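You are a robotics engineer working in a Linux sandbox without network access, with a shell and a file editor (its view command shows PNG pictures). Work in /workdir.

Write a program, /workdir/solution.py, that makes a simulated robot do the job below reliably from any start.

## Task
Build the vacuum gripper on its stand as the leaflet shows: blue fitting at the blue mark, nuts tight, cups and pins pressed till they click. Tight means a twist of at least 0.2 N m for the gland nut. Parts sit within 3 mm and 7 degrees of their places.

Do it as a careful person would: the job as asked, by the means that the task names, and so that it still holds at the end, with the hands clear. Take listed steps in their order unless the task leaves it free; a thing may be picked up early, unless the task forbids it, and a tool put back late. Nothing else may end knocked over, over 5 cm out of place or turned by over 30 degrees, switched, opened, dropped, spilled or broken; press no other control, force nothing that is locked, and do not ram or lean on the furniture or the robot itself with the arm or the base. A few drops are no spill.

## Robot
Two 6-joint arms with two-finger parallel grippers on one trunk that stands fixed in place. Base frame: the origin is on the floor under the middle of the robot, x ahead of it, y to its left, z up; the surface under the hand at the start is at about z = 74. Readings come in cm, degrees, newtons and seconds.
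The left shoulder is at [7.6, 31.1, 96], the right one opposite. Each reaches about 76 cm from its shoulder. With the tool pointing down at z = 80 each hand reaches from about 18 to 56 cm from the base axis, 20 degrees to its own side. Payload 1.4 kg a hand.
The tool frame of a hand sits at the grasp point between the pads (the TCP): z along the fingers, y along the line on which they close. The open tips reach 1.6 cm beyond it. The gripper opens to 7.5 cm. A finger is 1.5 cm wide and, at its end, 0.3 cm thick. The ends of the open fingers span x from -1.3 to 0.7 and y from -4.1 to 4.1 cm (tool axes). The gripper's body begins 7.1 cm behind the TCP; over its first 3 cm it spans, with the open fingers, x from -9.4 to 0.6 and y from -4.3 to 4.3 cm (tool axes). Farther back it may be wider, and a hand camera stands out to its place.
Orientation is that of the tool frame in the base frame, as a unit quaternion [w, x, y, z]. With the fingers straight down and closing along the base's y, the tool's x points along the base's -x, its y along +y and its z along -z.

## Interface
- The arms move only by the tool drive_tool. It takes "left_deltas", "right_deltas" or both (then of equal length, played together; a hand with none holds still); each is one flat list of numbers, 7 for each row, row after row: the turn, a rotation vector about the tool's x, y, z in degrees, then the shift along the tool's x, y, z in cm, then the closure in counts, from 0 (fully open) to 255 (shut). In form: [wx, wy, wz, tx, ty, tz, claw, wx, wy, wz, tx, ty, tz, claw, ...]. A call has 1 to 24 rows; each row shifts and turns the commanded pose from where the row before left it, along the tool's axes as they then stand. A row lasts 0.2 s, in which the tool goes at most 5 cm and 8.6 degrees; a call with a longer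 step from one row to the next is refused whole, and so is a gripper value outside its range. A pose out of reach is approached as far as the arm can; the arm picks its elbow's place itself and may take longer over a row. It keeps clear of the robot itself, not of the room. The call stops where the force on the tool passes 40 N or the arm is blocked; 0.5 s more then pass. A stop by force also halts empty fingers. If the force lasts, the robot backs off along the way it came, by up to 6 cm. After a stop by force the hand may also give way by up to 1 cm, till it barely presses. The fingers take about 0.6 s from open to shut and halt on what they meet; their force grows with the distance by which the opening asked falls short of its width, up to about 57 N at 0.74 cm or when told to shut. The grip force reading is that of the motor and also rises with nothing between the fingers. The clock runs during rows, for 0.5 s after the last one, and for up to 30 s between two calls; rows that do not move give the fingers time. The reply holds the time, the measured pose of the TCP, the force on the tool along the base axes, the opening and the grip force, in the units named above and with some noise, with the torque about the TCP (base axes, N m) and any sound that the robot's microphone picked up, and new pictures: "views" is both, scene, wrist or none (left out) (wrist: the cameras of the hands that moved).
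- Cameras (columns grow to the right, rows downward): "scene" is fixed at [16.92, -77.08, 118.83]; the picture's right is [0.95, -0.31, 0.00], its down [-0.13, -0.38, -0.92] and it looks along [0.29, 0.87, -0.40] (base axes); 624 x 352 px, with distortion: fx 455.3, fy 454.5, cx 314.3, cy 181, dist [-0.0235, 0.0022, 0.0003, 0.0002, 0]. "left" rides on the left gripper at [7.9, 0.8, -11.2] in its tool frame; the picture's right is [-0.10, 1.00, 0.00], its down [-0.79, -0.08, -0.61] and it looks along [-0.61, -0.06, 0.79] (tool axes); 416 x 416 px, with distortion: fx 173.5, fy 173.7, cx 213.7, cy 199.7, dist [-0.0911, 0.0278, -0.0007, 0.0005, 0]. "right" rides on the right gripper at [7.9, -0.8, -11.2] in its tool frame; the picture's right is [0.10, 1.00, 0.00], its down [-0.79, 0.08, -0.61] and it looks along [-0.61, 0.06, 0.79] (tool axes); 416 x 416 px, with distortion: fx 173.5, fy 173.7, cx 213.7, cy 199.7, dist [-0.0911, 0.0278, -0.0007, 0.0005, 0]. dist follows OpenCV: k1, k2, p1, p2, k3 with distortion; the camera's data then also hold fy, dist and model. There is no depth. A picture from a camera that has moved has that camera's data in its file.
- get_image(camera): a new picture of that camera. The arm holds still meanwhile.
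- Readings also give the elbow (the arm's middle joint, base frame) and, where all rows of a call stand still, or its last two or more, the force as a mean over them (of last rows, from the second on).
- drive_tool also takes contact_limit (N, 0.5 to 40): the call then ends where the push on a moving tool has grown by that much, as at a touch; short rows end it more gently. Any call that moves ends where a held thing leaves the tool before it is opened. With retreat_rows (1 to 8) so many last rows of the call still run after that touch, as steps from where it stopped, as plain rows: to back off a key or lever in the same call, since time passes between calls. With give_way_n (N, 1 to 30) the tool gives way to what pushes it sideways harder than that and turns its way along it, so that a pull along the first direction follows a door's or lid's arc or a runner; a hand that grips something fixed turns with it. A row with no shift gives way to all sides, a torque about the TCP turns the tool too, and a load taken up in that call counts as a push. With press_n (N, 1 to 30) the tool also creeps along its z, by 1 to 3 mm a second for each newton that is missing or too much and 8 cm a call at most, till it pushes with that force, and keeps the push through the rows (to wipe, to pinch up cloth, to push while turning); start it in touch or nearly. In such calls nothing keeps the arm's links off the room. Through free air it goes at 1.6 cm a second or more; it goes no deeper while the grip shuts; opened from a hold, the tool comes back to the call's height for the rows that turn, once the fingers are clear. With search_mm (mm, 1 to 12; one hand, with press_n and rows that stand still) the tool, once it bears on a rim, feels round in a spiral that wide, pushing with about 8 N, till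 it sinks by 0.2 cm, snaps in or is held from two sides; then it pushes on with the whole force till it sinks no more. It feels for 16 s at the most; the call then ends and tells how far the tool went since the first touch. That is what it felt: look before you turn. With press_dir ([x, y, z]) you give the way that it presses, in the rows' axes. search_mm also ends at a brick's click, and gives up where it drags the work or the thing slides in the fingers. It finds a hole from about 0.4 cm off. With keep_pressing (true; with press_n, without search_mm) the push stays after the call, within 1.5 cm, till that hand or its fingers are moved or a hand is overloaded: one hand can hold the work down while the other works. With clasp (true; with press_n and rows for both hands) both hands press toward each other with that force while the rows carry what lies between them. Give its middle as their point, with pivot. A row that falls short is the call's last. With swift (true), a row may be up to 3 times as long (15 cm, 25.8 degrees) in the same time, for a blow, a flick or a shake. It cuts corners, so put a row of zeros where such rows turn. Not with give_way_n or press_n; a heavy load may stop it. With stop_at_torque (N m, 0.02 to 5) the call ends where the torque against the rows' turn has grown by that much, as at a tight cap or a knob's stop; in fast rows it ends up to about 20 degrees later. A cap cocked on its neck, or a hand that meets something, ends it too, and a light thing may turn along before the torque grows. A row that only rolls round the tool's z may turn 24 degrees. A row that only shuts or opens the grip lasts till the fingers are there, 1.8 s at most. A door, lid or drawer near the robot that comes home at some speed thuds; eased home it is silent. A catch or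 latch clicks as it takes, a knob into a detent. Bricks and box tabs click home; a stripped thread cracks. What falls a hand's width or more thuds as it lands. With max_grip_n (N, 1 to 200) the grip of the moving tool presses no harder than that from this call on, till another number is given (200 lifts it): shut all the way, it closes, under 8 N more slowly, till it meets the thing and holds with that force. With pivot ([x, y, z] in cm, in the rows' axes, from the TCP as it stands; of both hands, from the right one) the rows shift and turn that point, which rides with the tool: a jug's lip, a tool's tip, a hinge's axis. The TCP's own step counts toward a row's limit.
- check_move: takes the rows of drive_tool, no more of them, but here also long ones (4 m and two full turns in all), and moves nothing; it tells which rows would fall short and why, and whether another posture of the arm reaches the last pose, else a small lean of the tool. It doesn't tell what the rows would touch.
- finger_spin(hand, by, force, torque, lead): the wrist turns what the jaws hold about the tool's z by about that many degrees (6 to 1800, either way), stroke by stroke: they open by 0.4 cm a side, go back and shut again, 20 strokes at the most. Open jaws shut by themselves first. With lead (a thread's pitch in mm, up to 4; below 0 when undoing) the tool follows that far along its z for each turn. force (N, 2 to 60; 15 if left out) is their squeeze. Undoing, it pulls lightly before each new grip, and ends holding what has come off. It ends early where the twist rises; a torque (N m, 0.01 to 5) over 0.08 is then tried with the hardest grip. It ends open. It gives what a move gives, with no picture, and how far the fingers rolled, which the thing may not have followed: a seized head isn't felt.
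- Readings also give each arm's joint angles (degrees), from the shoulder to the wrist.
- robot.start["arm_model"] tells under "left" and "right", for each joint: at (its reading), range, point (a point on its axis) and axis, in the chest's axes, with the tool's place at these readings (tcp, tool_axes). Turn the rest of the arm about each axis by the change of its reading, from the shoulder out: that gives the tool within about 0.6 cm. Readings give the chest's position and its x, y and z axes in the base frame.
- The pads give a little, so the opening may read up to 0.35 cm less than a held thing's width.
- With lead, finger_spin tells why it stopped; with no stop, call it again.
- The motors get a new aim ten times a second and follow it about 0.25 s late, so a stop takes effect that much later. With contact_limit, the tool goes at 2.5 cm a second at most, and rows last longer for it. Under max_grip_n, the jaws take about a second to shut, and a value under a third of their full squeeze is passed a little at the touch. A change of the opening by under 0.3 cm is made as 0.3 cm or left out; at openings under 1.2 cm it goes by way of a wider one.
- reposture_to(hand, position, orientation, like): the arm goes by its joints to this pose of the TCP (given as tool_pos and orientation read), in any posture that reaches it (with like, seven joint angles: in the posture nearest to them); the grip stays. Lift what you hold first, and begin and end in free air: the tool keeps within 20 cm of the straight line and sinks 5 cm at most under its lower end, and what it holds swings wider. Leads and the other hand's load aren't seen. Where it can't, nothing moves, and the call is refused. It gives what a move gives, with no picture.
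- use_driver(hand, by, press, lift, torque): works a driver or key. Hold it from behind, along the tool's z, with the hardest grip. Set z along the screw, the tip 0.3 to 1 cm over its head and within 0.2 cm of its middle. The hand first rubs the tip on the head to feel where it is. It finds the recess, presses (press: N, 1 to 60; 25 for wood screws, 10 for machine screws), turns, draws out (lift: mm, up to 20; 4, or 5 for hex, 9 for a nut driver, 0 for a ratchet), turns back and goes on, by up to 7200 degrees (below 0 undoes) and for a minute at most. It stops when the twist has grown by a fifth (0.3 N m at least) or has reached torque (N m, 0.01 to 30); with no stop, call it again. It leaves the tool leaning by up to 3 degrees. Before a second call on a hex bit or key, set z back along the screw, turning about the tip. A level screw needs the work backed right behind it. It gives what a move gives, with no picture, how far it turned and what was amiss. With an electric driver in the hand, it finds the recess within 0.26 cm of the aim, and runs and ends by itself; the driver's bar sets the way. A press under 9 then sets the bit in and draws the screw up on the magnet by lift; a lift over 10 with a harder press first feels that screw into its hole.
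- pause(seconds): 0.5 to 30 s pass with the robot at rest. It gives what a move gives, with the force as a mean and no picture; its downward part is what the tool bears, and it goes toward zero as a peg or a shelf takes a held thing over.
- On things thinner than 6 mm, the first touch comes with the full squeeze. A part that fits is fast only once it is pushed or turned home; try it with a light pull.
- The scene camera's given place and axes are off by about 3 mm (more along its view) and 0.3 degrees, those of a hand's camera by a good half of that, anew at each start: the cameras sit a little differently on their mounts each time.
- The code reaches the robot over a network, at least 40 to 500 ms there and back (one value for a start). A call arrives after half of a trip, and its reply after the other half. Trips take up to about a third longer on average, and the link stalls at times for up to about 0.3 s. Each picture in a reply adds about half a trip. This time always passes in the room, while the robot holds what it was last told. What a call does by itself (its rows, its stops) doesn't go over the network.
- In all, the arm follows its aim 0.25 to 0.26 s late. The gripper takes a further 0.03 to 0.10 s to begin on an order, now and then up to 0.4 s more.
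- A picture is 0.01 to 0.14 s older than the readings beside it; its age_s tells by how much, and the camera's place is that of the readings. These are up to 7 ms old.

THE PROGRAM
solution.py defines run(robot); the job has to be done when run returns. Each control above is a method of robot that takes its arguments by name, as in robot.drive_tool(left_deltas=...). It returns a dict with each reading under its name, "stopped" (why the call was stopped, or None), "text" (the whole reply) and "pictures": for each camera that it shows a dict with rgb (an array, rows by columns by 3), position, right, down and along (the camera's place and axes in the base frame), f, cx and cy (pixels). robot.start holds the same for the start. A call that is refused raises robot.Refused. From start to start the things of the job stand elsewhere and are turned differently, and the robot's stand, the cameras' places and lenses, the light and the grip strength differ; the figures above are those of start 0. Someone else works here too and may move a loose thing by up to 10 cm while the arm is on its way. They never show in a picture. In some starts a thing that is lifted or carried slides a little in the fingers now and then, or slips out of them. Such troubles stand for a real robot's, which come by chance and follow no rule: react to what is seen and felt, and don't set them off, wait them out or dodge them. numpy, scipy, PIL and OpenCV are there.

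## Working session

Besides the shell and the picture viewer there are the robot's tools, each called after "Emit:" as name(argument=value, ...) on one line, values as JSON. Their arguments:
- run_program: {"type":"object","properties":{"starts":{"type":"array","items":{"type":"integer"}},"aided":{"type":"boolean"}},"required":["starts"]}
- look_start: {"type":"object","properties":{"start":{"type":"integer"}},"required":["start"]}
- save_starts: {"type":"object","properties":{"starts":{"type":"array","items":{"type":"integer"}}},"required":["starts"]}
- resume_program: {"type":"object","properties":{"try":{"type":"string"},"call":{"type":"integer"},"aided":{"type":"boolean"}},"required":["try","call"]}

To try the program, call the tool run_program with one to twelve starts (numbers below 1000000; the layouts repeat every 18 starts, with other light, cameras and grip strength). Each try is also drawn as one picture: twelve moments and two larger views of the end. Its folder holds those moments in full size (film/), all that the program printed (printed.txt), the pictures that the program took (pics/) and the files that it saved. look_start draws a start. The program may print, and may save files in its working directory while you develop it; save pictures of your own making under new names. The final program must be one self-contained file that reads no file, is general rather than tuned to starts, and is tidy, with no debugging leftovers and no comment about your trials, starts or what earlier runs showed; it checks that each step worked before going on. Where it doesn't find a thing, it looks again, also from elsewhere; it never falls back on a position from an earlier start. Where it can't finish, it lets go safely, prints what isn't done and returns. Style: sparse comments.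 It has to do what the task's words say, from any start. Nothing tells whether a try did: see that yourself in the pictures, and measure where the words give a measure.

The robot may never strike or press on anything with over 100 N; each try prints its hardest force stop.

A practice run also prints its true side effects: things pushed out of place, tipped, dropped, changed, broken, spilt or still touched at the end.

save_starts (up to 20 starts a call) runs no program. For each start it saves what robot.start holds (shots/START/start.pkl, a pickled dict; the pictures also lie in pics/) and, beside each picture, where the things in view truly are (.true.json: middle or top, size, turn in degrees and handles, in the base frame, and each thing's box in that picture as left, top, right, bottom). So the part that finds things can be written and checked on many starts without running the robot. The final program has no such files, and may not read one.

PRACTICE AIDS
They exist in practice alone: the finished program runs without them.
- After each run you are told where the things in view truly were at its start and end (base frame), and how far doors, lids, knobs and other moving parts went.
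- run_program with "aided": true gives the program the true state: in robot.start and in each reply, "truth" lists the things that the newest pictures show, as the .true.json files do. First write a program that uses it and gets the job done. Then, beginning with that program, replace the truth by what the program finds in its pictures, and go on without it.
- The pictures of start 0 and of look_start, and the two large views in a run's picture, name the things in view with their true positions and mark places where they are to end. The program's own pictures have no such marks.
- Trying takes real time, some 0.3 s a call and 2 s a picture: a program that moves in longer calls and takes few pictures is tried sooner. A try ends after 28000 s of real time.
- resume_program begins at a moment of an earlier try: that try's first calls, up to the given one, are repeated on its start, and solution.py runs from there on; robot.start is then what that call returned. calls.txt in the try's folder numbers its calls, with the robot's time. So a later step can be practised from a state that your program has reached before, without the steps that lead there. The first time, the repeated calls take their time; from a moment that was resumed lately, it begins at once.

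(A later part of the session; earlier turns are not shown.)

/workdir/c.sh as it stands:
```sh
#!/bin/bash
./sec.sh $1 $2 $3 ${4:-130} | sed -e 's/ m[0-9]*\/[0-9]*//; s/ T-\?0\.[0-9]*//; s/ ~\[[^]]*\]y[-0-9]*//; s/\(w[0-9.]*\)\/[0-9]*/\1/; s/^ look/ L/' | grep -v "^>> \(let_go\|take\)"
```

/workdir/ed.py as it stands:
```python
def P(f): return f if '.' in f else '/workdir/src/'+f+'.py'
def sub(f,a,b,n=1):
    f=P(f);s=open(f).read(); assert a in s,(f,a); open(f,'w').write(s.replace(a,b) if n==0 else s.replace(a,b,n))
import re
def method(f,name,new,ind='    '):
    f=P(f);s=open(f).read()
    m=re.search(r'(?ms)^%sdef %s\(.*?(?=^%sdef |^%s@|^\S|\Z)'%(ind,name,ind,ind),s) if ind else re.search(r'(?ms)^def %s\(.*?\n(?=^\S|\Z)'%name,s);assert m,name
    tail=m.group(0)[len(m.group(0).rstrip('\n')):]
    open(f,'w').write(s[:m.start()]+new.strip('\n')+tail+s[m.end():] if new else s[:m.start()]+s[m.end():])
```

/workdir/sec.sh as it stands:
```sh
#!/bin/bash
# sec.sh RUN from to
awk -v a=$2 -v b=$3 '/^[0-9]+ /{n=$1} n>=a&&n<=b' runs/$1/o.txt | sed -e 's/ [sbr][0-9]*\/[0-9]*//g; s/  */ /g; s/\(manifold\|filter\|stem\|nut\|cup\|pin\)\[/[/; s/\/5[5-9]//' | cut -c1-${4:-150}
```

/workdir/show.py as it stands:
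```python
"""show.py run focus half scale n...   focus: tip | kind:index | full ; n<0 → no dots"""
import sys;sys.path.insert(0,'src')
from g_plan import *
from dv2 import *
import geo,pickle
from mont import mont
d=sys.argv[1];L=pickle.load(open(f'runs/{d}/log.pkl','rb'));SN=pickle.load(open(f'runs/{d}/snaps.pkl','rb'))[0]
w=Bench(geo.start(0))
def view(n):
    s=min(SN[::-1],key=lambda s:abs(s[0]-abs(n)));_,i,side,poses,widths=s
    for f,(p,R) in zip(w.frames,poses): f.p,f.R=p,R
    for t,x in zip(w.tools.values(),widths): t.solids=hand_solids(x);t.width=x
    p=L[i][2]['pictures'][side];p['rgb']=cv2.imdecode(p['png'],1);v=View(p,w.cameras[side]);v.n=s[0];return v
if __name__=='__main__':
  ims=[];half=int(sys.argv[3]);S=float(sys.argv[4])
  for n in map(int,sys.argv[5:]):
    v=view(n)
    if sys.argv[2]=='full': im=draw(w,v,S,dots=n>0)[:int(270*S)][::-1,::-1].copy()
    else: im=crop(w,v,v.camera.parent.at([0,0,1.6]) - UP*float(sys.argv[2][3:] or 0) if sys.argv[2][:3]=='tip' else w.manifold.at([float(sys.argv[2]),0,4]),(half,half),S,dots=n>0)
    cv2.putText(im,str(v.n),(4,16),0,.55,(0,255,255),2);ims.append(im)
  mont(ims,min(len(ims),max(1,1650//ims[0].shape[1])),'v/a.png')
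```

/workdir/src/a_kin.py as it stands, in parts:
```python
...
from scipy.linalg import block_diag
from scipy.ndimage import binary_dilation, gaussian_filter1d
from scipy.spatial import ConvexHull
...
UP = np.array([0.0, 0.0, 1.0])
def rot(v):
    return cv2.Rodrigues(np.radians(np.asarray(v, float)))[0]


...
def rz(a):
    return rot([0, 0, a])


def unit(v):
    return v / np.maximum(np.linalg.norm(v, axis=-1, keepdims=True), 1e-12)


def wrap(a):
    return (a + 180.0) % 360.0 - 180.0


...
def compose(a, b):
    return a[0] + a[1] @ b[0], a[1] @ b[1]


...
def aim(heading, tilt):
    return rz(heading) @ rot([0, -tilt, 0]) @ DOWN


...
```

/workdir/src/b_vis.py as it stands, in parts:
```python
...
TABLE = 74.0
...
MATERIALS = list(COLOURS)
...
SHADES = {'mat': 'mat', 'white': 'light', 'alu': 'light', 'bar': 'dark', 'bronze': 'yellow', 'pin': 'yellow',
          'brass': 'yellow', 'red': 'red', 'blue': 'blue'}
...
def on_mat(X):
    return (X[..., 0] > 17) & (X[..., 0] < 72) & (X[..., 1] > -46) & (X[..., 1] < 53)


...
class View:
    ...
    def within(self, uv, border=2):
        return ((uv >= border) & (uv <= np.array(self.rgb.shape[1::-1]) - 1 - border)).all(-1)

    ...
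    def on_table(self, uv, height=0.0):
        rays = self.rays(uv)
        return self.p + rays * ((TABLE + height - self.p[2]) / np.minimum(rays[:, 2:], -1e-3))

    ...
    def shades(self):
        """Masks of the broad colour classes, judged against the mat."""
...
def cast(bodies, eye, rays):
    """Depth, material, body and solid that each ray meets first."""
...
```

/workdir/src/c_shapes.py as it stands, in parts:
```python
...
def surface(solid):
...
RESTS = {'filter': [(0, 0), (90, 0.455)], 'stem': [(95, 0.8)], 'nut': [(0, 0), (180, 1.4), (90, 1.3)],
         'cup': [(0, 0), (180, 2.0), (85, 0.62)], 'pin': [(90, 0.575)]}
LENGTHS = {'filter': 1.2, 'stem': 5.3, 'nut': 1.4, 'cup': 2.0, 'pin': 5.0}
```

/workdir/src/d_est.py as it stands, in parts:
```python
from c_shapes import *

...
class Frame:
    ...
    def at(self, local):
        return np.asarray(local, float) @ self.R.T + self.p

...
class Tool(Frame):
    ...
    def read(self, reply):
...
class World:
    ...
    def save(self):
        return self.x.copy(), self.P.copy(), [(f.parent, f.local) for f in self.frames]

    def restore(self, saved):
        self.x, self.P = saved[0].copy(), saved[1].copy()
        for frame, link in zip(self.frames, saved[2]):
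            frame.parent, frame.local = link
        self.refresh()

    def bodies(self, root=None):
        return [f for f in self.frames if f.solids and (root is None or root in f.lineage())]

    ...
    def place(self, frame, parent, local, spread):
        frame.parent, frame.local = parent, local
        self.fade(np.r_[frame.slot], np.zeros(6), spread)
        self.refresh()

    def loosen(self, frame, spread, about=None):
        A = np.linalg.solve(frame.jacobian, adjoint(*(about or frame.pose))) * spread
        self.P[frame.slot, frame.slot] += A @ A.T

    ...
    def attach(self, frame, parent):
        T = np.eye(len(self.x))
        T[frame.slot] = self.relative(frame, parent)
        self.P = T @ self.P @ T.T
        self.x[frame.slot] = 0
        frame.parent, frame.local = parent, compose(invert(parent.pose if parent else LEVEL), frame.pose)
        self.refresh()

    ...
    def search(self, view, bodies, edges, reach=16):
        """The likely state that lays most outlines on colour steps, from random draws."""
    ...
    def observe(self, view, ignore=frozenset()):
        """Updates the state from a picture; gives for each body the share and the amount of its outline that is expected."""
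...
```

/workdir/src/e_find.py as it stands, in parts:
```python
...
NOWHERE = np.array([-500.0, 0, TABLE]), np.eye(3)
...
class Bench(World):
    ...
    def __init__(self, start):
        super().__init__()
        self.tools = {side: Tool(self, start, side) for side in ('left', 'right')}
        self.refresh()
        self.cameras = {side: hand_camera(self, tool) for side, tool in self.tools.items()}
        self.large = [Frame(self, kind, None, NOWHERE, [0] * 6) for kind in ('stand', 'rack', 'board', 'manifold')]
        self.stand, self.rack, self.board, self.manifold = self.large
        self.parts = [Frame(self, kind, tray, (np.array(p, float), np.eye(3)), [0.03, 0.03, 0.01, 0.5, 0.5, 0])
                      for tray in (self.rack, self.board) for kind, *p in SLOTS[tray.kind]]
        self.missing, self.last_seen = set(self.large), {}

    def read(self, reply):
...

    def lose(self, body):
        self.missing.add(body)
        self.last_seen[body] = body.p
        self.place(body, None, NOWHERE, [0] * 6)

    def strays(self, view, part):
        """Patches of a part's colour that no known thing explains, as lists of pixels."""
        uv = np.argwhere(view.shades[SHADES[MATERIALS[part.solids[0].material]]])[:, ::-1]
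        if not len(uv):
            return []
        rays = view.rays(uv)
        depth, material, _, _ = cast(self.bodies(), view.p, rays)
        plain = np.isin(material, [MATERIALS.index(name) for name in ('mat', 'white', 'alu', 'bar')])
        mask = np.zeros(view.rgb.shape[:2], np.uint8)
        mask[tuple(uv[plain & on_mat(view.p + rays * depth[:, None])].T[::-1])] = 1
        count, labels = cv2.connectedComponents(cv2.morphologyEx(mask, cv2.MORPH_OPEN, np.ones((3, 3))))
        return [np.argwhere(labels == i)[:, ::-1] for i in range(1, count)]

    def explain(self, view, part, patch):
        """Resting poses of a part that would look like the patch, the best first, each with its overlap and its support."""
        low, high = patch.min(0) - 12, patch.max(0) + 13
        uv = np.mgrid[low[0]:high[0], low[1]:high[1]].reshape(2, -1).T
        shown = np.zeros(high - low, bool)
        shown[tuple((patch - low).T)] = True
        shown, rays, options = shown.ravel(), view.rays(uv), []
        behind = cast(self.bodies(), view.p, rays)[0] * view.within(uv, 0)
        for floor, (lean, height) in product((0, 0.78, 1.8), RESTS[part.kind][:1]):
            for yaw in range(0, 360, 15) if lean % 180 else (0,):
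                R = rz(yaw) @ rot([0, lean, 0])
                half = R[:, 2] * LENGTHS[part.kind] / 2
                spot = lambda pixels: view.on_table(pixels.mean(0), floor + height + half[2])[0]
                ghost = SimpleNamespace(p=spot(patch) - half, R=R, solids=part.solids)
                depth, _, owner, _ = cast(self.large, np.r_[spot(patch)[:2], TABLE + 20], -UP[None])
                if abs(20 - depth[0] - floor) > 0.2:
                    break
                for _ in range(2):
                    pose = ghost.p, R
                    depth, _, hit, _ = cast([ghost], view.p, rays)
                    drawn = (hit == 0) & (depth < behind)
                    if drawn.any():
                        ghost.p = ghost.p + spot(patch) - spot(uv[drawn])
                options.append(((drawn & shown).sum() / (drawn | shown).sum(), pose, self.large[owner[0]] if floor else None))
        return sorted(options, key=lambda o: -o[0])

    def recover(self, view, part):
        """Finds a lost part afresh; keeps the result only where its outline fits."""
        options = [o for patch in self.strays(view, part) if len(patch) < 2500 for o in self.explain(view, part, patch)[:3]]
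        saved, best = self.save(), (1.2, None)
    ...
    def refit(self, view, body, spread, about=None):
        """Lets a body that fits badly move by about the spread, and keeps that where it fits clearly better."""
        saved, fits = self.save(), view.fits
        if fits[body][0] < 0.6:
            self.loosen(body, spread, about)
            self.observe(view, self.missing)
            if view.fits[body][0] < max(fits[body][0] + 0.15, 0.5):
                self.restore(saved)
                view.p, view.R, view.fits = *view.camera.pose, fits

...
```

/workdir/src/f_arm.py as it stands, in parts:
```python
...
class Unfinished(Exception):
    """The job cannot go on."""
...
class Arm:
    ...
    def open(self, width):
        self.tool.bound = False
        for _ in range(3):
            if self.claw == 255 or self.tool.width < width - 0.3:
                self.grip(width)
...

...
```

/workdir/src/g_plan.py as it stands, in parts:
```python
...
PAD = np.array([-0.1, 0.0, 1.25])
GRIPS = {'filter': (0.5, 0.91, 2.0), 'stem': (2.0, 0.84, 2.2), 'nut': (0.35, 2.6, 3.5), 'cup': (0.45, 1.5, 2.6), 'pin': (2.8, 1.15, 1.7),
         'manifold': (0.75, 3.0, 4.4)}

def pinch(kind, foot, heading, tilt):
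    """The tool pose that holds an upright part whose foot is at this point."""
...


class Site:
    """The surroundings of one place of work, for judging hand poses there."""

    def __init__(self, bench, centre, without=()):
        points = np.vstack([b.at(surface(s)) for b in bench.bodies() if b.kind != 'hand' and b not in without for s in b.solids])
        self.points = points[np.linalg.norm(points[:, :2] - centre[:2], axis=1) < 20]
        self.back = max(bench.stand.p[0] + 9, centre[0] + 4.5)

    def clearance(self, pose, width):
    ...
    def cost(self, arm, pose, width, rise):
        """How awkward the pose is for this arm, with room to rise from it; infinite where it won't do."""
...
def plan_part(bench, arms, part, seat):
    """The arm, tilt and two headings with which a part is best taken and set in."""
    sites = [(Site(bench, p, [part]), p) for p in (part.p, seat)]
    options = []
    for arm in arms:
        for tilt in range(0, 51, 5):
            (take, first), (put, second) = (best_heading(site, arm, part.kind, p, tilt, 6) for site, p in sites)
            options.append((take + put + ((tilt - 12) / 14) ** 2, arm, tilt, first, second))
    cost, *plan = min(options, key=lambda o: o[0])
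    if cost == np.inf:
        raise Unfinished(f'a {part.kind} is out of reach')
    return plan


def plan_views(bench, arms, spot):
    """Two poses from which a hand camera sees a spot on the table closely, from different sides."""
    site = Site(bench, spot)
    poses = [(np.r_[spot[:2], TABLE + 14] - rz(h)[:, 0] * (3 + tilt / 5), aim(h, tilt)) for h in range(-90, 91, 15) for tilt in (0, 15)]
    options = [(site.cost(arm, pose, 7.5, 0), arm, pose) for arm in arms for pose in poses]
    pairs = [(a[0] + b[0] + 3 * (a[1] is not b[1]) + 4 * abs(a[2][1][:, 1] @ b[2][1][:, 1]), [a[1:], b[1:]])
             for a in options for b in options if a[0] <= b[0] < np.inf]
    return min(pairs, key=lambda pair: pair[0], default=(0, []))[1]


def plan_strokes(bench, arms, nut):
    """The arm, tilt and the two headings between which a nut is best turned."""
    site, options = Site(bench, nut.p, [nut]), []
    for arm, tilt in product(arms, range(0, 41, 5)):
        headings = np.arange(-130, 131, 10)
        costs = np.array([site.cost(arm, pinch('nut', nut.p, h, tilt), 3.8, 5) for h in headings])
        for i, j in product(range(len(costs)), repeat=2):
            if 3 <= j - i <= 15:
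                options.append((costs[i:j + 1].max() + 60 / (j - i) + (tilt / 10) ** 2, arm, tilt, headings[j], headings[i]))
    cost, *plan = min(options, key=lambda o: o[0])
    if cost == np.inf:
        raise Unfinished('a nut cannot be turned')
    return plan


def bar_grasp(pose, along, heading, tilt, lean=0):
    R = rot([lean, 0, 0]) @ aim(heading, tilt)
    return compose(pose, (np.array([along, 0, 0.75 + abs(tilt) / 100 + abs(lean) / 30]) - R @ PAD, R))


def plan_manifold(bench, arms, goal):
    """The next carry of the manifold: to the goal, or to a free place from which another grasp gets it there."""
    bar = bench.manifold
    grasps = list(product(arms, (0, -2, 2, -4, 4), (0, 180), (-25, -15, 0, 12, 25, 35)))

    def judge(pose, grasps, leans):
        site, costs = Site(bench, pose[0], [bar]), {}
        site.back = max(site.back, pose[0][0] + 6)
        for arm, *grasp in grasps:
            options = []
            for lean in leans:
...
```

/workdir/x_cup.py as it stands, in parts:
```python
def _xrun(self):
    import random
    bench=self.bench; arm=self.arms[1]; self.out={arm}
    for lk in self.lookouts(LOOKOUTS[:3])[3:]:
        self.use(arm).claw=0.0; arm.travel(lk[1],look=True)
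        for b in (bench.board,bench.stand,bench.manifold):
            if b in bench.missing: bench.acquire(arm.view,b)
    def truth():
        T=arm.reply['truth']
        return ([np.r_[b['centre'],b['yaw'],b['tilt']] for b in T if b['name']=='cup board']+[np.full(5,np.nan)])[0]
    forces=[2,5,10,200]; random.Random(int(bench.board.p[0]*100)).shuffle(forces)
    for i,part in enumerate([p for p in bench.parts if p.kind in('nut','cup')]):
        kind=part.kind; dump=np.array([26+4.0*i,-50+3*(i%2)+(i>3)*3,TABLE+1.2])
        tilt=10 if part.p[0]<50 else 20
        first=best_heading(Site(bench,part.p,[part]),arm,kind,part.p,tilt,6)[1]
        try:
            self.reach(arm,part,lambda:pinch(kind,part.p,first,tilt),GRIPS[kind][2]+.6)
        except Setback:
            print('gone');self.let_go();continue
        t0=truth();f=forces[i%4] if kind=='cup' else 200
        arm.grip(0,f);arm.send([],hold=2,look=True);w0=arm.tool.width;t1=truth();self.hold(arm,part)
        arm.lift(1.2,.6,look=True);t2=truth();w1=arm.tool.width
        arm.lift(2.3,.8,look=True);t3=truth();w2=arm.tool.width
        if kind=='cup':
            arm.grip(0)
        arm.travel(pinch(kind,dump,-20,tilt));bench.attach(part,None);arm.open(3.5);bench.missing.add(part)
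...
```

```bash
cd /workdir; cat > ends.py <<'E'
import glob,re,sys,numpy as np
kind=sys.argv[1]
for d in sorted(glob.glob('runs/'+sys.argv[2])):
    L=open(d+'/o.txt').read().split('\n');idx=[i for i,l in enumerate(L) if l.startswith(('>> ','!!'))];out=[]
    for i,j in zip(idx,idx[1:]):
        if L[i].startswith('>> feed') and L[i].split()[3]==kind:
            R=[(l,m) for l,m in zip(L[i+1:j],L[i+2:j+1]) if l[0].isdigit() and kind+'[' in l and 'look' in m]
            v=[np.array(re.search(kind+r'\[(.*?)\]',m)[1].split(),float) for l,m in R]
            v=min(v,key=lambda v:v[2]);x=min((-9.23,-6.155,-3.08,3.08,6.155,9.23,0),key=lambda x:abs(x-v[0]))
            out.append('%.2f(%d,%d)'%(v[2],100*(v[0]-x),100*v[1])+('' if L[j].startswith('>> feed') else '|'))
    print(d[-2:],' '.join(out[:int(sys.argv[3]) if sys.argv[3:] else 99]))
E
python ends.py filter '016*'
```

```text
39 2.67(4,16)| 2.64(4,15)| 2.67(6,15)| 2.58(5,8)|
40 2.62(-1,5)| 2.75(0,3) 2.73(2,-3) 3.03(-4,-21) 2.72(2,8) 3.02(4,30) 2.71(0,0) 2.69(6,-2)| 2.59(-1,0)| 2.66(0,4)|
41 2.60(3,7)| 2.63(3,5)| 2.65(4,12)| 2.54(5,6)|
42 2.98(-19,11) 2.65(4,6)| 2.55(10,18)| 2.95(-4,23) 2.64(18,24)| 2.71(0,4) 2.71(0,8) 2.69(-3,7)|
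44 2.53(0,10)| 2.64(0,7)| 2.63(0,7)| 2.62(0,12)|
45 2.55(-1,8)| 2.54(2,10)| 2.63(-2,2)| 2.66(-3,5)|
47 2.72(0,5) 2.72(3,2) 2.70(0,5) 2.96(-7,-16) 2.68(7,14)| 2.71(0,9) 3.02(-10,-16) 2.68(5,6)| 2.64(0,5)| 2.68(2,6)|
48 2.66(-4,-3)| 2.70(-2,5)| 2.70(4,2)| 2.69(12,6)|
49 2.54(0,8)| 2.66(-2,13)| 2.56(-1,5)| 2.57(-5,4)|
51 2.78(-1,11) 2.76(0,9) 2.75(0,8) 2.73(0,8) 2.72(0,8) 2.91(-3,-13) 2.90(-9,-22) 2.90(1,-14) 2.92(6,41) 2.89(-3,-24) 2.67(6,22)| 2.68(0,12)| 2.64(-2,10)| 2.54(0,12)|
52 2.65(-3,8)| 2.56(-2,4)| 2.54(-2,9)| 2.73(1,9) 2.72(1,10) 2.99(-6,-11) 2.71(2,7) 2.98(-8,-10) 2.95(-6,-18) 2.95(26,39) 2.68(9,22)|
53 2.58(0,3)| 2.64(1,10)| 2.59(6,8)| 2.63(-5,9)|
```

```bash
cd /workdir; python ends.py stem '016*' 5; python ends.py cup '016*' 7;python ends.py pin '016*' 7; python ends.py manifold '016*' 4; python ends.py nut '016*' 4
```

```text
39 1.97(0,9)| 1.87(6,9)| 1.88(2,8)| 2.11(8,7)|
40 1.90(0,4)| 1.91(2,3)| 1.89(2,5)| 1.89(1,3)|
41 1.90(0,8)| 1.89(4,5)| 1.92(2,2)| 1.92(-4,-1)|
42 1.90(0,5)| 1.87(6,15)| 1.88(6,14)| 1.97(2,-1)|
44 2.17(-1,4)| 2.00(1,7)| 2.00(4,5)| 1.94(-4,6)|
45 1.96(-3,-2)| 1.90(1,8)| 1.94(0,3)| 3.19(5,23) 3.15(11,13)
47 1.99(3,2)| 1.92(-2,3)| 2.05(0,6)| 1.95(5,9)|
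48 1.94(0,-3)| 1.99(0,3)| 2.09(0,5)| 1.93(8,5)|
49 1.92(0,1)| 1.90(2,4)| 1.94(2,8)| 2.16(1,6)|
51 1.90(0,7)| 1.92(0,9)| 1.88(0,7)| 2.12(1,10)|
52 1.94(-1,2)| 2.02(1,3)| 1.99(2,7)| 1.99(2,7)|
53 1.90(-1,7)| 2.13(2,7)| 1.95(2,8)| 1.98(0,4)|
39 6.90(-13,10)| 6.66(-14,16)| 6.94(-8,13) 6.81(-8,10)| 7.12(-29,33) 7.14(-22,26) 7.10(-12,33)
40 7.08(7,38) 7.04(9,18) 7.03(9,21) 7.03(7,22) 7.05(13,21) 7.03(14,21) 7.04(12,23)
41 7.06(-16,11) 6.94(-21,11) 7.22(-10,33) 6.88(-27,11)| 6.58(-12,16)| 6.83(-7,20)| 6.91(0,11)
42 7.21(-33,38) 6.88(-23,19)| 8.05(5,-5) 6.74(-16,21)| 6.63(-6,16)| 6.80(-7,25)|
44 6.89(-23,8)| 7.00(-10,16) 6.90(-14,17)| 6.94(-14,35) 6.78(-16,19)| 6.85(-12,35)|
45 
47 6.78(-16,17)| 6.80(-10,11)| 6.83(-7,28)| 6.46(-16,20)| 6.60(6,-5)| 6.34(-22,16)| 6.66(-26,16)|
48 7.25(-17,26) 7.03(-21,4) 6.92(-16,11) 6.84(-13,16)| 7.18(-14,37) 6.63(-17,15)| 7.16(-6,14)
49 6.93(-15,9) 6.91(-19,7) 6.87(-20,8)| 6.78(-8,8)| 6.82(-16,23)| 7.22(-5,20) 7.22(-21,16)
51 6.88(0,14)| 6.58(8,24)| 6.98(23,32) 6.77(21,32)| 7.22(-20,41) 6.82(-20,25)|
52 7.03(8,11) 6.48(4,6)| 6.93(10,14) 6.89(6,12)| 6.91(17,27) 6.80(16,28)| 6.93(-7,10)
53 6.64(-3,10)| 6.95(0,1) 6.78(-2,0)| 6.98(2,3) 6.96(-12,-1) 6.98(-10,8) 6.98(-10,4)
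39 1.39(0,13)| 1.40(4,15)|
40 1.58(0,9)| 1.36(0,8)|
41 1.34(0,10)| 1.36(-1,11)|
42 1.48(0,13)| 1.34(3,14)|
44 1.42(0,8)| 1.34(0,6)|
45 
47 1.62(-1,3)| 1.40(1,4)|
48 1.41(1,9)| 1.60(1,6)|
49 2.04(17,-4) 2.03(-3,-13) 1.58(0,9)| 1.28(0,9)|
51 1.30(0,12)| 1.99(-1,-14) 1.46(0,12)|
52 1.98(-12,-9) 1.36(0,10)| 1.39(0,6)|
53 1.33(1,9)| 1.51(5,9)|
39 2.70(-5,7)|
40 2.61(4,1)|
41 2.71(-1,4)|
42 3.77(20,-4) 2.95(-15,-2) 2.60(5,1)|
44 2.59(-10,3)|
45 2.65(4,1)|
47 2.99(9,3) 2.63(-10,6)|
48 2.75(-6,3) 2.77(0,4) 2.76(2,5) 3.13(-31,0)
49 2.69(3,3)|
51 2.61(7,1)|
52 2.69(-12,-4)|
53 2.59(-2,0)|
39 3.07(-3,5)| 2.84(0,3)| 2.81(-2,6)| 2.79(0,7)|
40 2.94(0,-7)| 2.90(3,-4)| 2.84(-1,1)| 2.85(0,0)|
41 2.90(0,-1)| 2.91(2,-5)| 2.85(-3,-1)| 2.84(0,3)|
42 2.96(-2,-1)| 2.96(4,-5)| 2.93(0,6)| 2.83(1,6)|
44 2.88(0,-1)| 2.87(2,-5)| 2.84(-4,1)| 2.83(-1,3)|
45 
47 2.91(0,-5)| 2.87(0,-1)| 2.88(-2,-5)| 2.77(0,6)|
48 3.00(0,1)| 2.91(0,-5)| 2.83(-2,0)| 2.86(1,-6)|
49 2.99(-2,1)| 2.86(-2,-2)| 2.81(-1,3)| 2.82(2,1)|
51 2.87(0,0)| 2.82(1,4)| 2.84(0,5)| 2.87(0,3)|
52 2.95(-2,-6)| 2.87(0,0)| 3.03(2,-1)| 2.86(-1,3)|
53 2.84(0,3)| 2.82(0,0)| 2.82(0,-1)| 2.79(0,6)|
```

```bash
cd /workdir; ./c.sh 016_start39 80 99 150 | grep -v 'fit\|^8[29]\|^94' | cut -c1-130; python show.py 016_start39 tip 100 2 80 81 84 88 91 93 95 98
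```

```text
80 r 24r [43.22 6.81 88.22] F[-5 -5 -1] w2.63 t0
81 r 8r [33.69 19.73 82.19] F[-1 -0 2] w2.63 
 L [-.05 .09 .09] [3.08 -.00 .70][-.0 -.0]0/0
!! take Setback a filter is gone @81
>> scout left . @82 280s
83 r 24r [35.30 -37.25 97.91] F[6 -1 1] w2.63 
84 r 7r [26.43 -41.96 98.22] F[3 -1 2] w2.63 
85 l 14r [31.33 25.66 88.09] F[-0 -0 2] w7.46 
 L [-.06 .08 -.06] [3.08 .00 .70][-.0 -.0]0/0 !filter[40.4 20.5 76.4]y-110 t0
>> scout left . @85 291s
86 l 18r [31.42 18.32 87.82] F[-5 2 -1] w7.46 
 L [-.03 .08 -.02] [3.08 .00 .70][-.0 .0]0/0 !filter[40.4 20.5 76.4]y-110 t0
87 l 1r [31.37 18.22 87.82] F[-2 1 -0] w2.58 
88 l 14r [28.69 46.88 79.84] F[-0 -1 3] w2.58 
 L [.02 -.03 -.00] [3.08 .00 .70][-.0 -.0]0/0
!! take Setback a filter is gone @88
>> scout left . @89 307s
90 l 16r [25.70 47.60 88.11] F[-4 -3 -1] w7.45 
 L [-.05 -.04 -.03] [3.08 .00 .70][-.0 -.0]0/0 !filter[40.4 20.5 76.4]y-110 t0
>> scout left . @90 312s
91 l 17r [28.82 44.78 88.06] F[5 3 -0] w7.45 
 L [-.01 -.02 -.01] [3.08 .00 .70][.0 .0]0/0 !filter[40.4 20.5 76.4]y-110 t0
92 l 1r [28.81 44.82 88.08] F[3 1 -1] w2.56 
93 l 13r [32.01 48.77 80.10] F[0 -0 4] w2.56 
 L [-.00 -.00 -.00] [3.08 .00 .70][.0 -.0]0/0
!! take Setback a filter is gone @93
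>> scout left . @94 326s
95 l 12r [26.33 49.60 88.01] F[1 -0 -3] w7.50 
 L [-.06 -.02 -.05] [3.08 .00 .70][.0 .0]0/0
96 l 1r [26.33 49.63 87.98] F[-1 -1 -2] w2.60 
97 l 16r [39.86 20.08 82.06] F[-1 -1 4] w2.60 
 L [-.03 -.06 -.04] [3.08 -.00 .70][-.0 -.0]0/0
98 l 4r [39.46 20.14 78.88] F[-0 0 3] w2.60 
 L [-.06 .16 -.06] [3.08 -.00 .70][.0 .0]0/0
99 l 3r [39.49 20.10 78.42] F[-3 1 3] w2.60 
```

View /workdir/v/a.png

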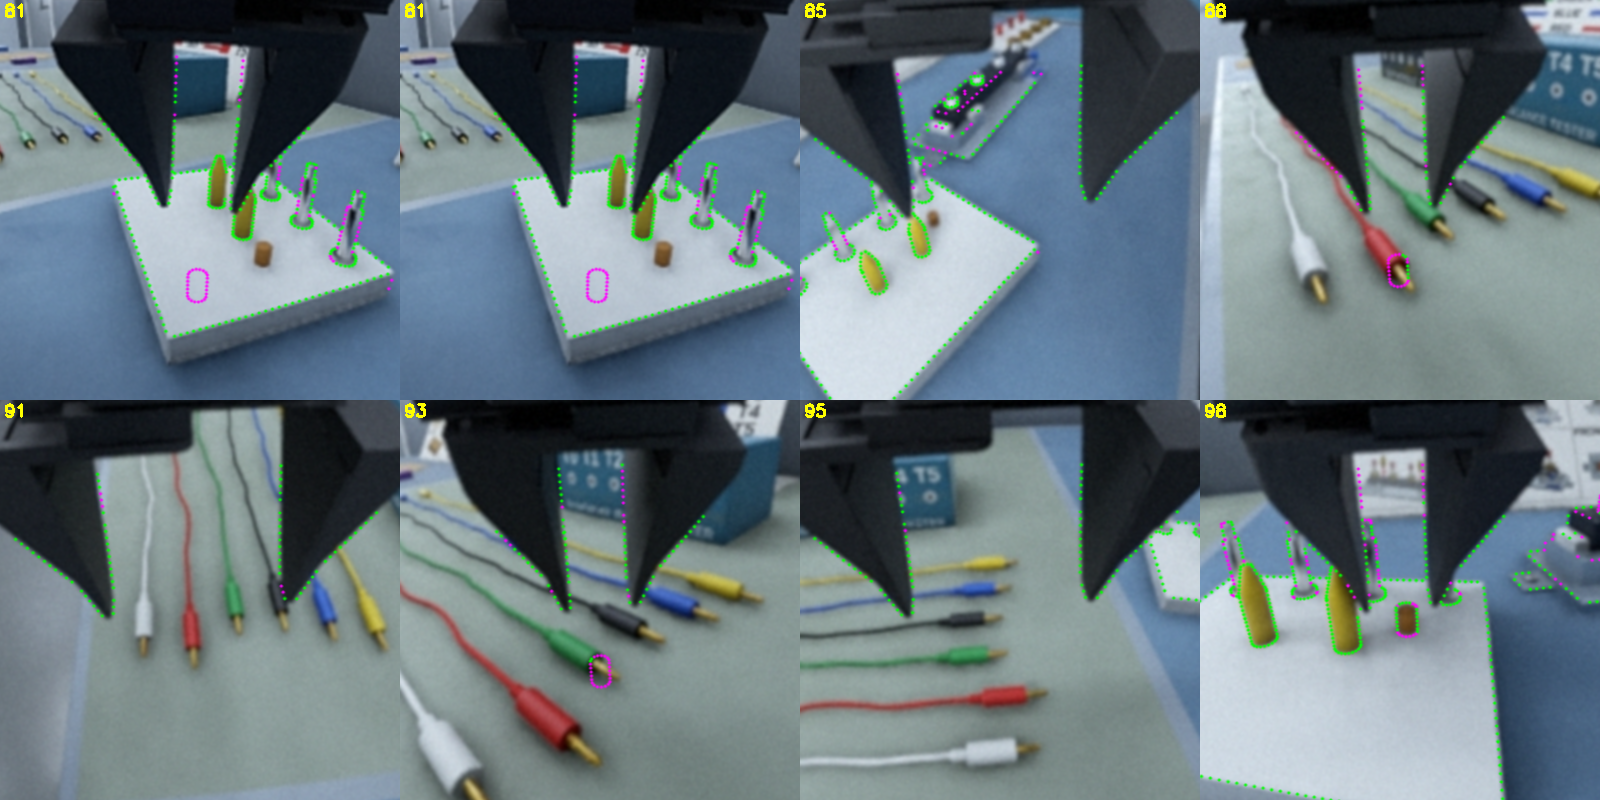

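```bash
cd /workdir; python - <<'E'
import glob,re,collections,numpy as np
T=collections.defaultdict(list);H=collections.defaultdict(list)
for d in glob.glob('runs/01[56]_*'):
    L=open(d+'/o.txt').read().split('\n')
    for i,l in enumerate(L):
        if l.startswith(('>> fit','>> tighten')) and 'look' in L[i-1]:
            m=re.search(r'(\w+)\[(\S+ \S+ \S+)\]\[.*?\](\d+)/(\d+)',L[i-1])
            if m: T[m[1]].append((int(m[3]),int(m[4]),float(m[2].split()[2])))
        if l.startswith('>> feed') and 'look' in L[i-1] and 'take' in ' '.join(L[i-16:i]):
            m=re.search(r'(\w+)\[(\S+ \S+ \S+)\]\[.*?\](\d+)/(\d+)',L[i-1])
            if m: H[m[1]].append((int(m[3]),int(m[4])))
for k,v in T.items(): v=np.array(v);print(k,'after',np.sort(v[:,0])[:6],np.median(v[:,0]),'amt',v[:,1].min(),np.median(v[:,1]),'z',v[:,2].min(),v[:,2].max())
for k,v in H.items(): v=np.array(v);print(k,'held',np.sort(v[:,0])[:6],np.median(v[:,0]),'amt',v[:,1].min(),np.median(v[:,1]))
E
./c.sh 016_start48 9 22 | head -24
```

```text
manifold after [74. 75. 80. 82. 82. 83.] 84.5 amt 218.0 248.5 z 2.56 2.61
filter after [0. 0. 0. 0. 0. 0.] 0.0 amt 0.0 0.0 z 0.7 0.7
stem after [54. 59. 60. 60. 61. 61.] 67.0 amt 9.0 11.0 z 1.85 1.93
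nut after [55. 57. 68. 71. 72. 73.] 79.5 amt 37.0 45.0 z 2.41 2.86
cup after [89. 90. 92. 93. 93. 93.] 95.0 amt 36.0 44.0 z 6.28 6.4
pin after [88. 91. 92. 93. 94. 94.] 94.0 amt 38.0 42.0 z 0.81 0.83
manifold held [65 69 71 73 77 77] 79.0 amt 190 233.0
filter held [53 72 75 77 79 79] 86.0 amt 7 12.0
stem held [25 30 33 34 36 39] 63.0 amt 4 7.0
nut held [10 63 73 75 76 77] 85.0 amt 38 42.0
cup held [11 42 45 47 50 50] 81.0 amt 15 21.0
pin held [70 71 73 73 74 75] 78.0 amt 27 35.0
9 r 16r [26.44 -42.06 97.84] F[3 -2 2] w7.50 
10 l 1r [26.30 42.05 97.72] F[3 2 2] w5.00 
11 l 23r [37.06 -3.52 80.39] F[-1 0 3] w5.00 
 L [.07 -.20 .00]
12 l 5r [36.80 -3.13 77.13] F[-0 0 3] w5.00 
 L [.07 .16 -.02]
13 l 3r [36.94 -3.21 76.21] F[-1 2 2] w5.00 
14 l 3r [36.85 -3.26 76.16] F[-3 3 2] w5.00 
15 l 2r [36.96 -3.28 76.20] F[1 -1 4] w2.99 
16 l 5r [1.86 -10.85 3.04][1.6 1.1 158.9] F[1 -2 -8] w2.99 t1
 L [-.00 .01 -.06] [1.85 -10.83 2.99][2.2 -.1 159.2]79/237
17 l 24r [-.23 -5.17 10.23][.4 1.7 34.3] F[-10 8 -4] w2.99 t2
18 l 9r [.43 -.18 5.62][5.8 -.6 .7] F[4 -4 -2] w2.99 t6
 L [-.09 -.01 -.04] [.44 -.28 5.57][5.6 -.6 .5]85/238
>> feed left manifold . 0.73 0.15 . @18 84s
19 l 3r [-.13 .02 4.42][5.6 -.3 -.6] F[-6 3 -5] w2.99 t6
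20 l 3r [.02 -.04 4.14][5.6 -.6 .1] F[5 -5 -2] w2.99 t6
 L [.02 .01 -.00] [.01 -.03 4.14][5.6 -.7 .2]84/236
21 l 3r [.11 .07 4.00][5.8 -.8 .3] F[-5 5 -2] w2.99 t6
22 l 7r [.02 -.02 3.28][5.8 -.7 .2] F[4 -3 -3] w2.99 t6
```

```bash
cd /workdir; grep -n -B1 '>> feed right nut' runs/01[56]*/o.txt | grep 'nut\[.*\]10/' | cut -c1-60; f=$(grep -B1 '>> feed right nut' runs/01[56]*/o.txt | grep 'nut\[.*\]10/' | cut -d- -f1); grep -B4 -A8 'nut\[.*\]10/' $f | sed -e 's/ [sbrm][0-9]*\/[0-9]*//g; s/  */ /g' | cut -c1-130
```

```text
(no output)
```

```bash
cd /workdir; python - <<'E'
import glob,re
for d in glob.glob('runs/01[56]_*'):
    L=open(d+'/o.txt').read().split('\n')
    for i,l in enumerate(L):
        if l.startswith('>> feed') and re.search(r'nut\[.*\]10/',L[i-1]): print(d);print('\n'.join(re.sub(r' [sbrm]\d+/\d+| T\S+','',re.sub(' +',' ',x))[:130] for x in L[i-6:i+9]))
E
```

```text
runs/016_start40
210 l 3r [40.53 -13.17 76.85] F[-0 1 4] w4.06/0 ~[.1 -.8 -.1]y-120 t0
211 l 2r [40.53 -13.20 76.81] F[-5 7 3] w2.52/52 ~[.1 -.8 -.1]y-120 t0
212 l 5r nut[20.82 -1.91 1.09][1.4 .3] F[1 -1 -4] w2.52/51 ~[.0 -.8 -.0]y-98 t1
 look [.02 .02 -.05] nut[20.80 -1.90 1.03][1.3 .4]91/44
213 l 18r nut[-9.27 -.30 9.48][-.0 .4] F[3 -2 -1] w2.48/52 ~[.1 -.9 -.5]y-69 t0
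 look [-.00 -.00 -.02] nut[-9.28 -.32 9.46][.1 .3]10/44
>> feed left nut . 4.4 0.3 . @213 570s
214 l 2r nut[-9.20 -.07 8.59][.2 1.5] F[-1 -1 4] w2.48/52 ~[.1 -.7 -.2]y-69 t0
215 l 3r nut[-9.19 -.08 7.96][.2 1.5] F[-1 0 3] w2.48/52 ~[.1 -.7 -.2]y-69 t0
 look [.01 .01 -.01] nut[-9.21 -.08 7.96][.1 .1]72/47
216 l 3r nut[-9.23 -.03 7.62][.1 .1] F[-0 -1 3] w2.48/51 ~[.1 -.7 -.1]y-69 t0
217 l 7r nut[-9.21 -.01 7.23][.1 .1] F[-2 -0 2] w2.48/51 ~[.1 -.8 -.1]y-69 t0
218 l 7r nut[-9.25 -.05 6.67][.1 .1] F[-0 -0 3] w2.48/52 ~[.1 -.7 -.1]y-69 t0
219 l 3r nut[-9.25 -.09 6.15][.1 .1] F[-1 1 3] w2.48/52 ~[.1 -.7 -.1]y-69 t0
220 l 3r nut[-9.22 -.00 5.73][.1 .1] F[-0 -0 3] w2.48/52 ~[.1 -.8 -.1]y-69 t0
```

```bash
cd /workdir; cp -r src old/src_016; python - <<'E'
from ed import *
# ---- finder
sub('e_find','''        self.missing, self.last_seen = set(self.large), {}
''','''        self.homes = {part: part.local for part in self.parts}
        self.missing, self.last_seen = set(self.large), {}
''')
method('e_find','lose','''
    def lose(self, body):
        self.missing.add(body)
        self.last_seen[body] = body.p
        self.place(body, None, NOWHERE, [0] * 6)
''')
method('e_find','strays','''
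    def strays(self, view, part):
        """Patches of a part's colour, on the mat or on a known thing, that nothing known explains, as lists of pixels."""
        height, width = view.rgb.shape[:2]
        rays = view.rays(np.mgrid[:height:2, :width:2].reshape(2, -1).T[:, ::-1] + 0.5)
        depth, material, _, _ = cast(self.bodies(), view.p, rays)
        material[~on_mat(view.p + rays * depth[:, None])] = -1
        material = material.reshape((height + 1) // 2, -1).repeat(2, 0).repeat(2, 1)[:height, :width]
        if part.kind == 'stem':
            mask = binary_closing(~view.shades['mat'] & ~binary_dilation(material != 0, iterations=3), iterations=2)
        else:
            plain = np.isin(material, [MATERIALS.index(name) for name in ('mat', 'white', 'alu', 'bar')])
            mask = view.shades[SHADES[MATERIALS[part.solids[0].material]]] & plain
        count, labels = cv2.connectedComponents(cv2.morphologyEx(np.uint8(mask), cv2.MORPH_OPEN, np.ones((3, 3))))
        patches = []
        for patch in (binary_fill_holes(labels == i) for i in range(1, count)):
            ring = binary_dilation(patch, iterations=6) & ~binary_dilation(patch, iterations=3)
            if patch.sum() < 2500 and (view.shades['mat'] | (material > 0))[ring].mean() > 0.5:
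                patches.append(np.argwhere(patch)[:, ::-1])
        return patches
''')
method('e_find','explain','''
    def explain(self, view, part, patch):
        """For each way in which a part can rest, the pose that looks most like the patch."""
        low, high = patch.min(0) - 14, patch.max(0) + 15
        uv = np.mgrid[low[0]:high[0], low[1]:high[1]].reshape(2, -1).T
        shown = np.zeros(high - low, bool)
        shown[tuple((patch - low).T)] = True
        shown, rays = shown.ravel(), view.rays(uv)
        behind = cast(self.bodies(), view.p, rays)[0] * view.within(uv, 0)
        for floor, (lean, height) in product((0, 0.78, 1.8), RESTS[part.kind]):
            for yaw in range(0, 360, 15) if lean % 180 else (0,):
                R = rz(yaw) @ rot([0, lean, 0])
                half = R[:, 2] * LENGTHS[part.kind] / 2
                spot = lambda pixels: view.on_table(pixels.mean(0), floor + height + half[2])[0]
                ghost = SimpleNamespace(p=spot(patch) - half, R=R, solids=part.solids, rest=(floor, lean, yaw))
                depth, _, owner, _ = cast(self.large, np.r_[spot(patch)[:2], TABLE + 20], -UP[None])
                if abs(20 - depth[0] - floor) > 0.2:
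                    break
                for _ in range(2):
                    depth, _, hit, _ = cast([ghost], view.p, rays)
                    drawn = (hit == 0) & (depth < behind)
                    if drawn.any():
                        ghost.p = ghost.p + spot(patch) - spot(uv[drawn])
                ghost.overlap, ghost.support = (drawn & shown).sum() / (drawn | shown).sum(), self.large[owner[0]] if floor else None
                yield ghost

    def guesses(self, view, part):
        return [ghost for patch in self.strays(view, part) for ghost in self.explain(view, part, patch) if ghost.overlap > 0.35]
''')
method('e_find','recover','''
    def recover(self, view, part, earlier):
        """Finds a lost part afresh from its guesses in two pictures; keeps the result only where its outline fits."""
        pairs = [(a.overlap + b.overlap - np.linalg.norm(a.p - b.p) / 5, a)
                 for a in self.guesses(view, part) for b in earlier if a.rest == b.rest]
        pairs.sort(key=lambda pair: -pair[0])
        saved, best = self.save(), (1.2, None)
        for score, ghost in (pair for pair in pairs[:6] if pair[0] > max(pairs[0][0] - 0.1, 0.8)):
            self.restore(saved)
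            self.place(part, None, (ghost.p, ghost.R), [0.02] * 3 + [0.5] * 3)
            self.loosen(part, [0.3, 0.3, 0, 0, 0, 8], (part.at(UP * LENGTHS[part.kind] / 2), np.eye(3)))
            self.attach(part, ghost.support)
            self.observe(view, self.missing - {part})
            score += view.fits[part][0] / 2 + 0.03 * part.R[2, 2]
            if score > best[0]:
                best = score, self.save()
        self.restore(best[1] or saved)
        view.p, view.R = view.camera.pose
        if best[1]:
            self.missing.discard(part)
''')
sub('e_find','''        if fits[body][0] < 0.6:
''','''        if fits[body][0] < 0.55 and body.kind != 'stem':
''')
sub('e_find','max(fits[body][0] + 0.15, 0.5)','max(fits[body][0] + 0.2, 0.5)')
sub('a_kin','import binary_dilation, gaussian','import binary_closing, binary_dilation, binary_fill_holes, gaussian')
# ---- planning
sub('g_plan',"GRIPS = {'filter': (0.5, 0.91, 2.0), 'stem': (2.0, 0.84, 2.2), 'nut': (0.35, 2.6, 3.5),","# For each kind: the height of the fingertips over its foot, its width, and the opening that clears it.\nGRIPS = {'filter': (0.55, 0.91, 2.0), 'stem': (2.0, 0.84, 2.2), 'nut': (0.25, 2.6, 3.5),")
sub('g_plan'," 'cup': (0.45, 1.5, 2.6), 'pin': (2.8, 1.15, 1.7),\n         'manifold'"," 'cup': (0.45, 1.5, 2.6),\n         'pin': (2.8, 1.15, 1.7), 'manifold'")
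sub('g_plan','''class Site:''','''def nip(point, heading, tilt):
    """The tool pose that has the lowest corners of the pads at a point."""
    R = aim(heading, tilt)
    return point - R @ [np.clip(tilt / 60, -0.35, 0.35) - 0.05, 0, 1.35], R


def waist(part):
    return part.at(UP * 0.58 * LENGTHS[part.kind]) - UP * 0.15 * (part.kind == 'nut')


class Site:''')
method('g_plan','best_heading','''
def best_heading(site, arm, pose, width, rise):
    return min((site.cost(arm, pose(h), width, rise) + (h / 90) ** 2, h) for h in range(-130, 131, 10))
''','')
sub('g_plan','''(best_heading(site, arm, part.kind, p, tilt, 6) for site, p in sites)''','''(best_heading(site, arm, lambda h: pinch(part.kind, p, h, tilt), GRIPS[part.kind][2], 6)
                                            for site, p in sites)''')
method('g_plan','plan_views','''
def plan_views(bench, arms, spot):
    """Two poses from which a hand camera sees a spot closely, from different sides."""
    site, options = Site(bench, spot), []
    for arm, heading, tilt, height in product(arms, range(-120, 121, 20), (0, 20), (8, 14)):
        pose = np.r_[spot[:2], TABLE + height] - rz(heading)[:, 0] * (4 - height / 4 + tilt * height / 50), aim(heading, tilt)
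        eye = pose[0] + pose[1] @ [7.9, 0, -11.2]
        rays = spot + np.array([[0.8, 0, 0.8], [-0.8, 0, 0.8], [0, 0.8, 0.8], [0, -0.8, 0.8], [0, 0, 0.8]]) - eye
        hidden = cast(bench.large + bench.parts, eye, unit(rays))[0] < np.linalg.norm(rays, axis=1) - 1
        if site.clearance(pose, 7.5) > 1.5:
            options.append((site.cost(arm, pose, 7.5, 0) + 2 * hidden.sum() + height / 2, arm, pose))
    pairs = [(a[0] + b[0] + 5 * (a[1] is not b[1]) + 5 * abs(a[2][1][:, 1] @ b[2][1][:, 1]), [b[1:], a[1:]])
             for a in options for b in options if a[0] < b[0] < np.inf]
    return min(pairs, key=lambda pair: pair[0], default=(0, []))[1]


def clearing(bench, arm, part):
    """A free spot on the mat within easy reach of the arm."""
    spots = np.array([(x, y, TABLE) for x in range(26, 46, 2) for y in range(-36, 37, 2)])
    spots = spots[(np.abs(spots[:, 1] - bench.stand.p[1]) < 35) & (spots[:, 0] < bench.stand.p[0])]
    taken = np.vstack([b.at(surface(s))[::3] for b in bench.large + bench.parts if b is not part for s in b.solids])
    gaps = np.array([np.linalg.norm((taken - spot)[:, :2], axis=1).min() for spot in spots])
    return spots[np.argmax(np.minimum(gaps, 9) - np.linalg.norm(spots[:, :2] - [34, 14 * arm.sign], axis=1) / 6)]


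def plan_tumble(bench, arms, part):
    """How a fallen part is taken, and the tilt at which it is put down again: nearer to upright, or at least in the open."""
    axis, width, site = part.R[:, 2], GRIPS[part.kind][2], Site(bench, part.p, [part])
    lean = lambda v: np.degrees(np.arccos(np.clip(v[2], -1, 1)))
    bearing = np.degrees(np.arctan2(axis[1], axis[0]))
    headings = range(-120, 121, 30) if lean(axis) > 135 else (bearing, wrap(bearing + 180))
    tilts, options = range(-45, 61, 5), []
    for arm in arms:
        foot = compose(bench.rack.pose, bench.homes[part])[0] if part.kind in SOCKETED else clearing(bench, arm, part)
        there, point = Site(bench, foot, [part]), foot + UP * (0.58 * LENGTHS[part.kind] + 0.3)
        put = {tilt: best_heading(there, arm, lambda h: nip(point, h, tilt), width, 4)[0] for tilt in tilts}
        for heading, first in product(headings, tilts):
            take = site.cost(arm, nip(waist(part), heading, first), width, 4)
            options.append((take + 40 + abs(first), arm, heading, first, first))
            for second in tilts:
                short = 90 - lean(axis) + lean(aim(0, second) @ aim(heading, first).T @ axis)
                if short < (6 if part.kind in SOCKETED else 41 if part.kind == 'nut' and lean(axis) < 135 else 21):
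                    options.append((take + put[second] + (short / 10) ** 2, arm, heading, first, second))
    cost, *plan = min(options, key=lambda o: o[0])
    if cost == np.inf:
        raise Unfinished(f'a fallen {part.kind} is out of reach')
    return plan
''','')
sub('c_shapes',"""LENGTHS = {""","""SOCKETED = ('stem', 'pin')
LENGTHS = {""")
E
grep -n "RESTS" -A2 src/c_shapes.py
```

```text
76:RESTS = {'filter': [(0, 0), (90, 0.455)], 'stem': [(95, 0.8)], 'nut': [(0, 0), (180, 1.4), (90, 1.3)],
77-         'cup': [(0, 0), (180, 2.0), (85, 0.62)], 'pin': [(90, 0.575)]}
78-SOCKETED = ('stem', 'pin')
```

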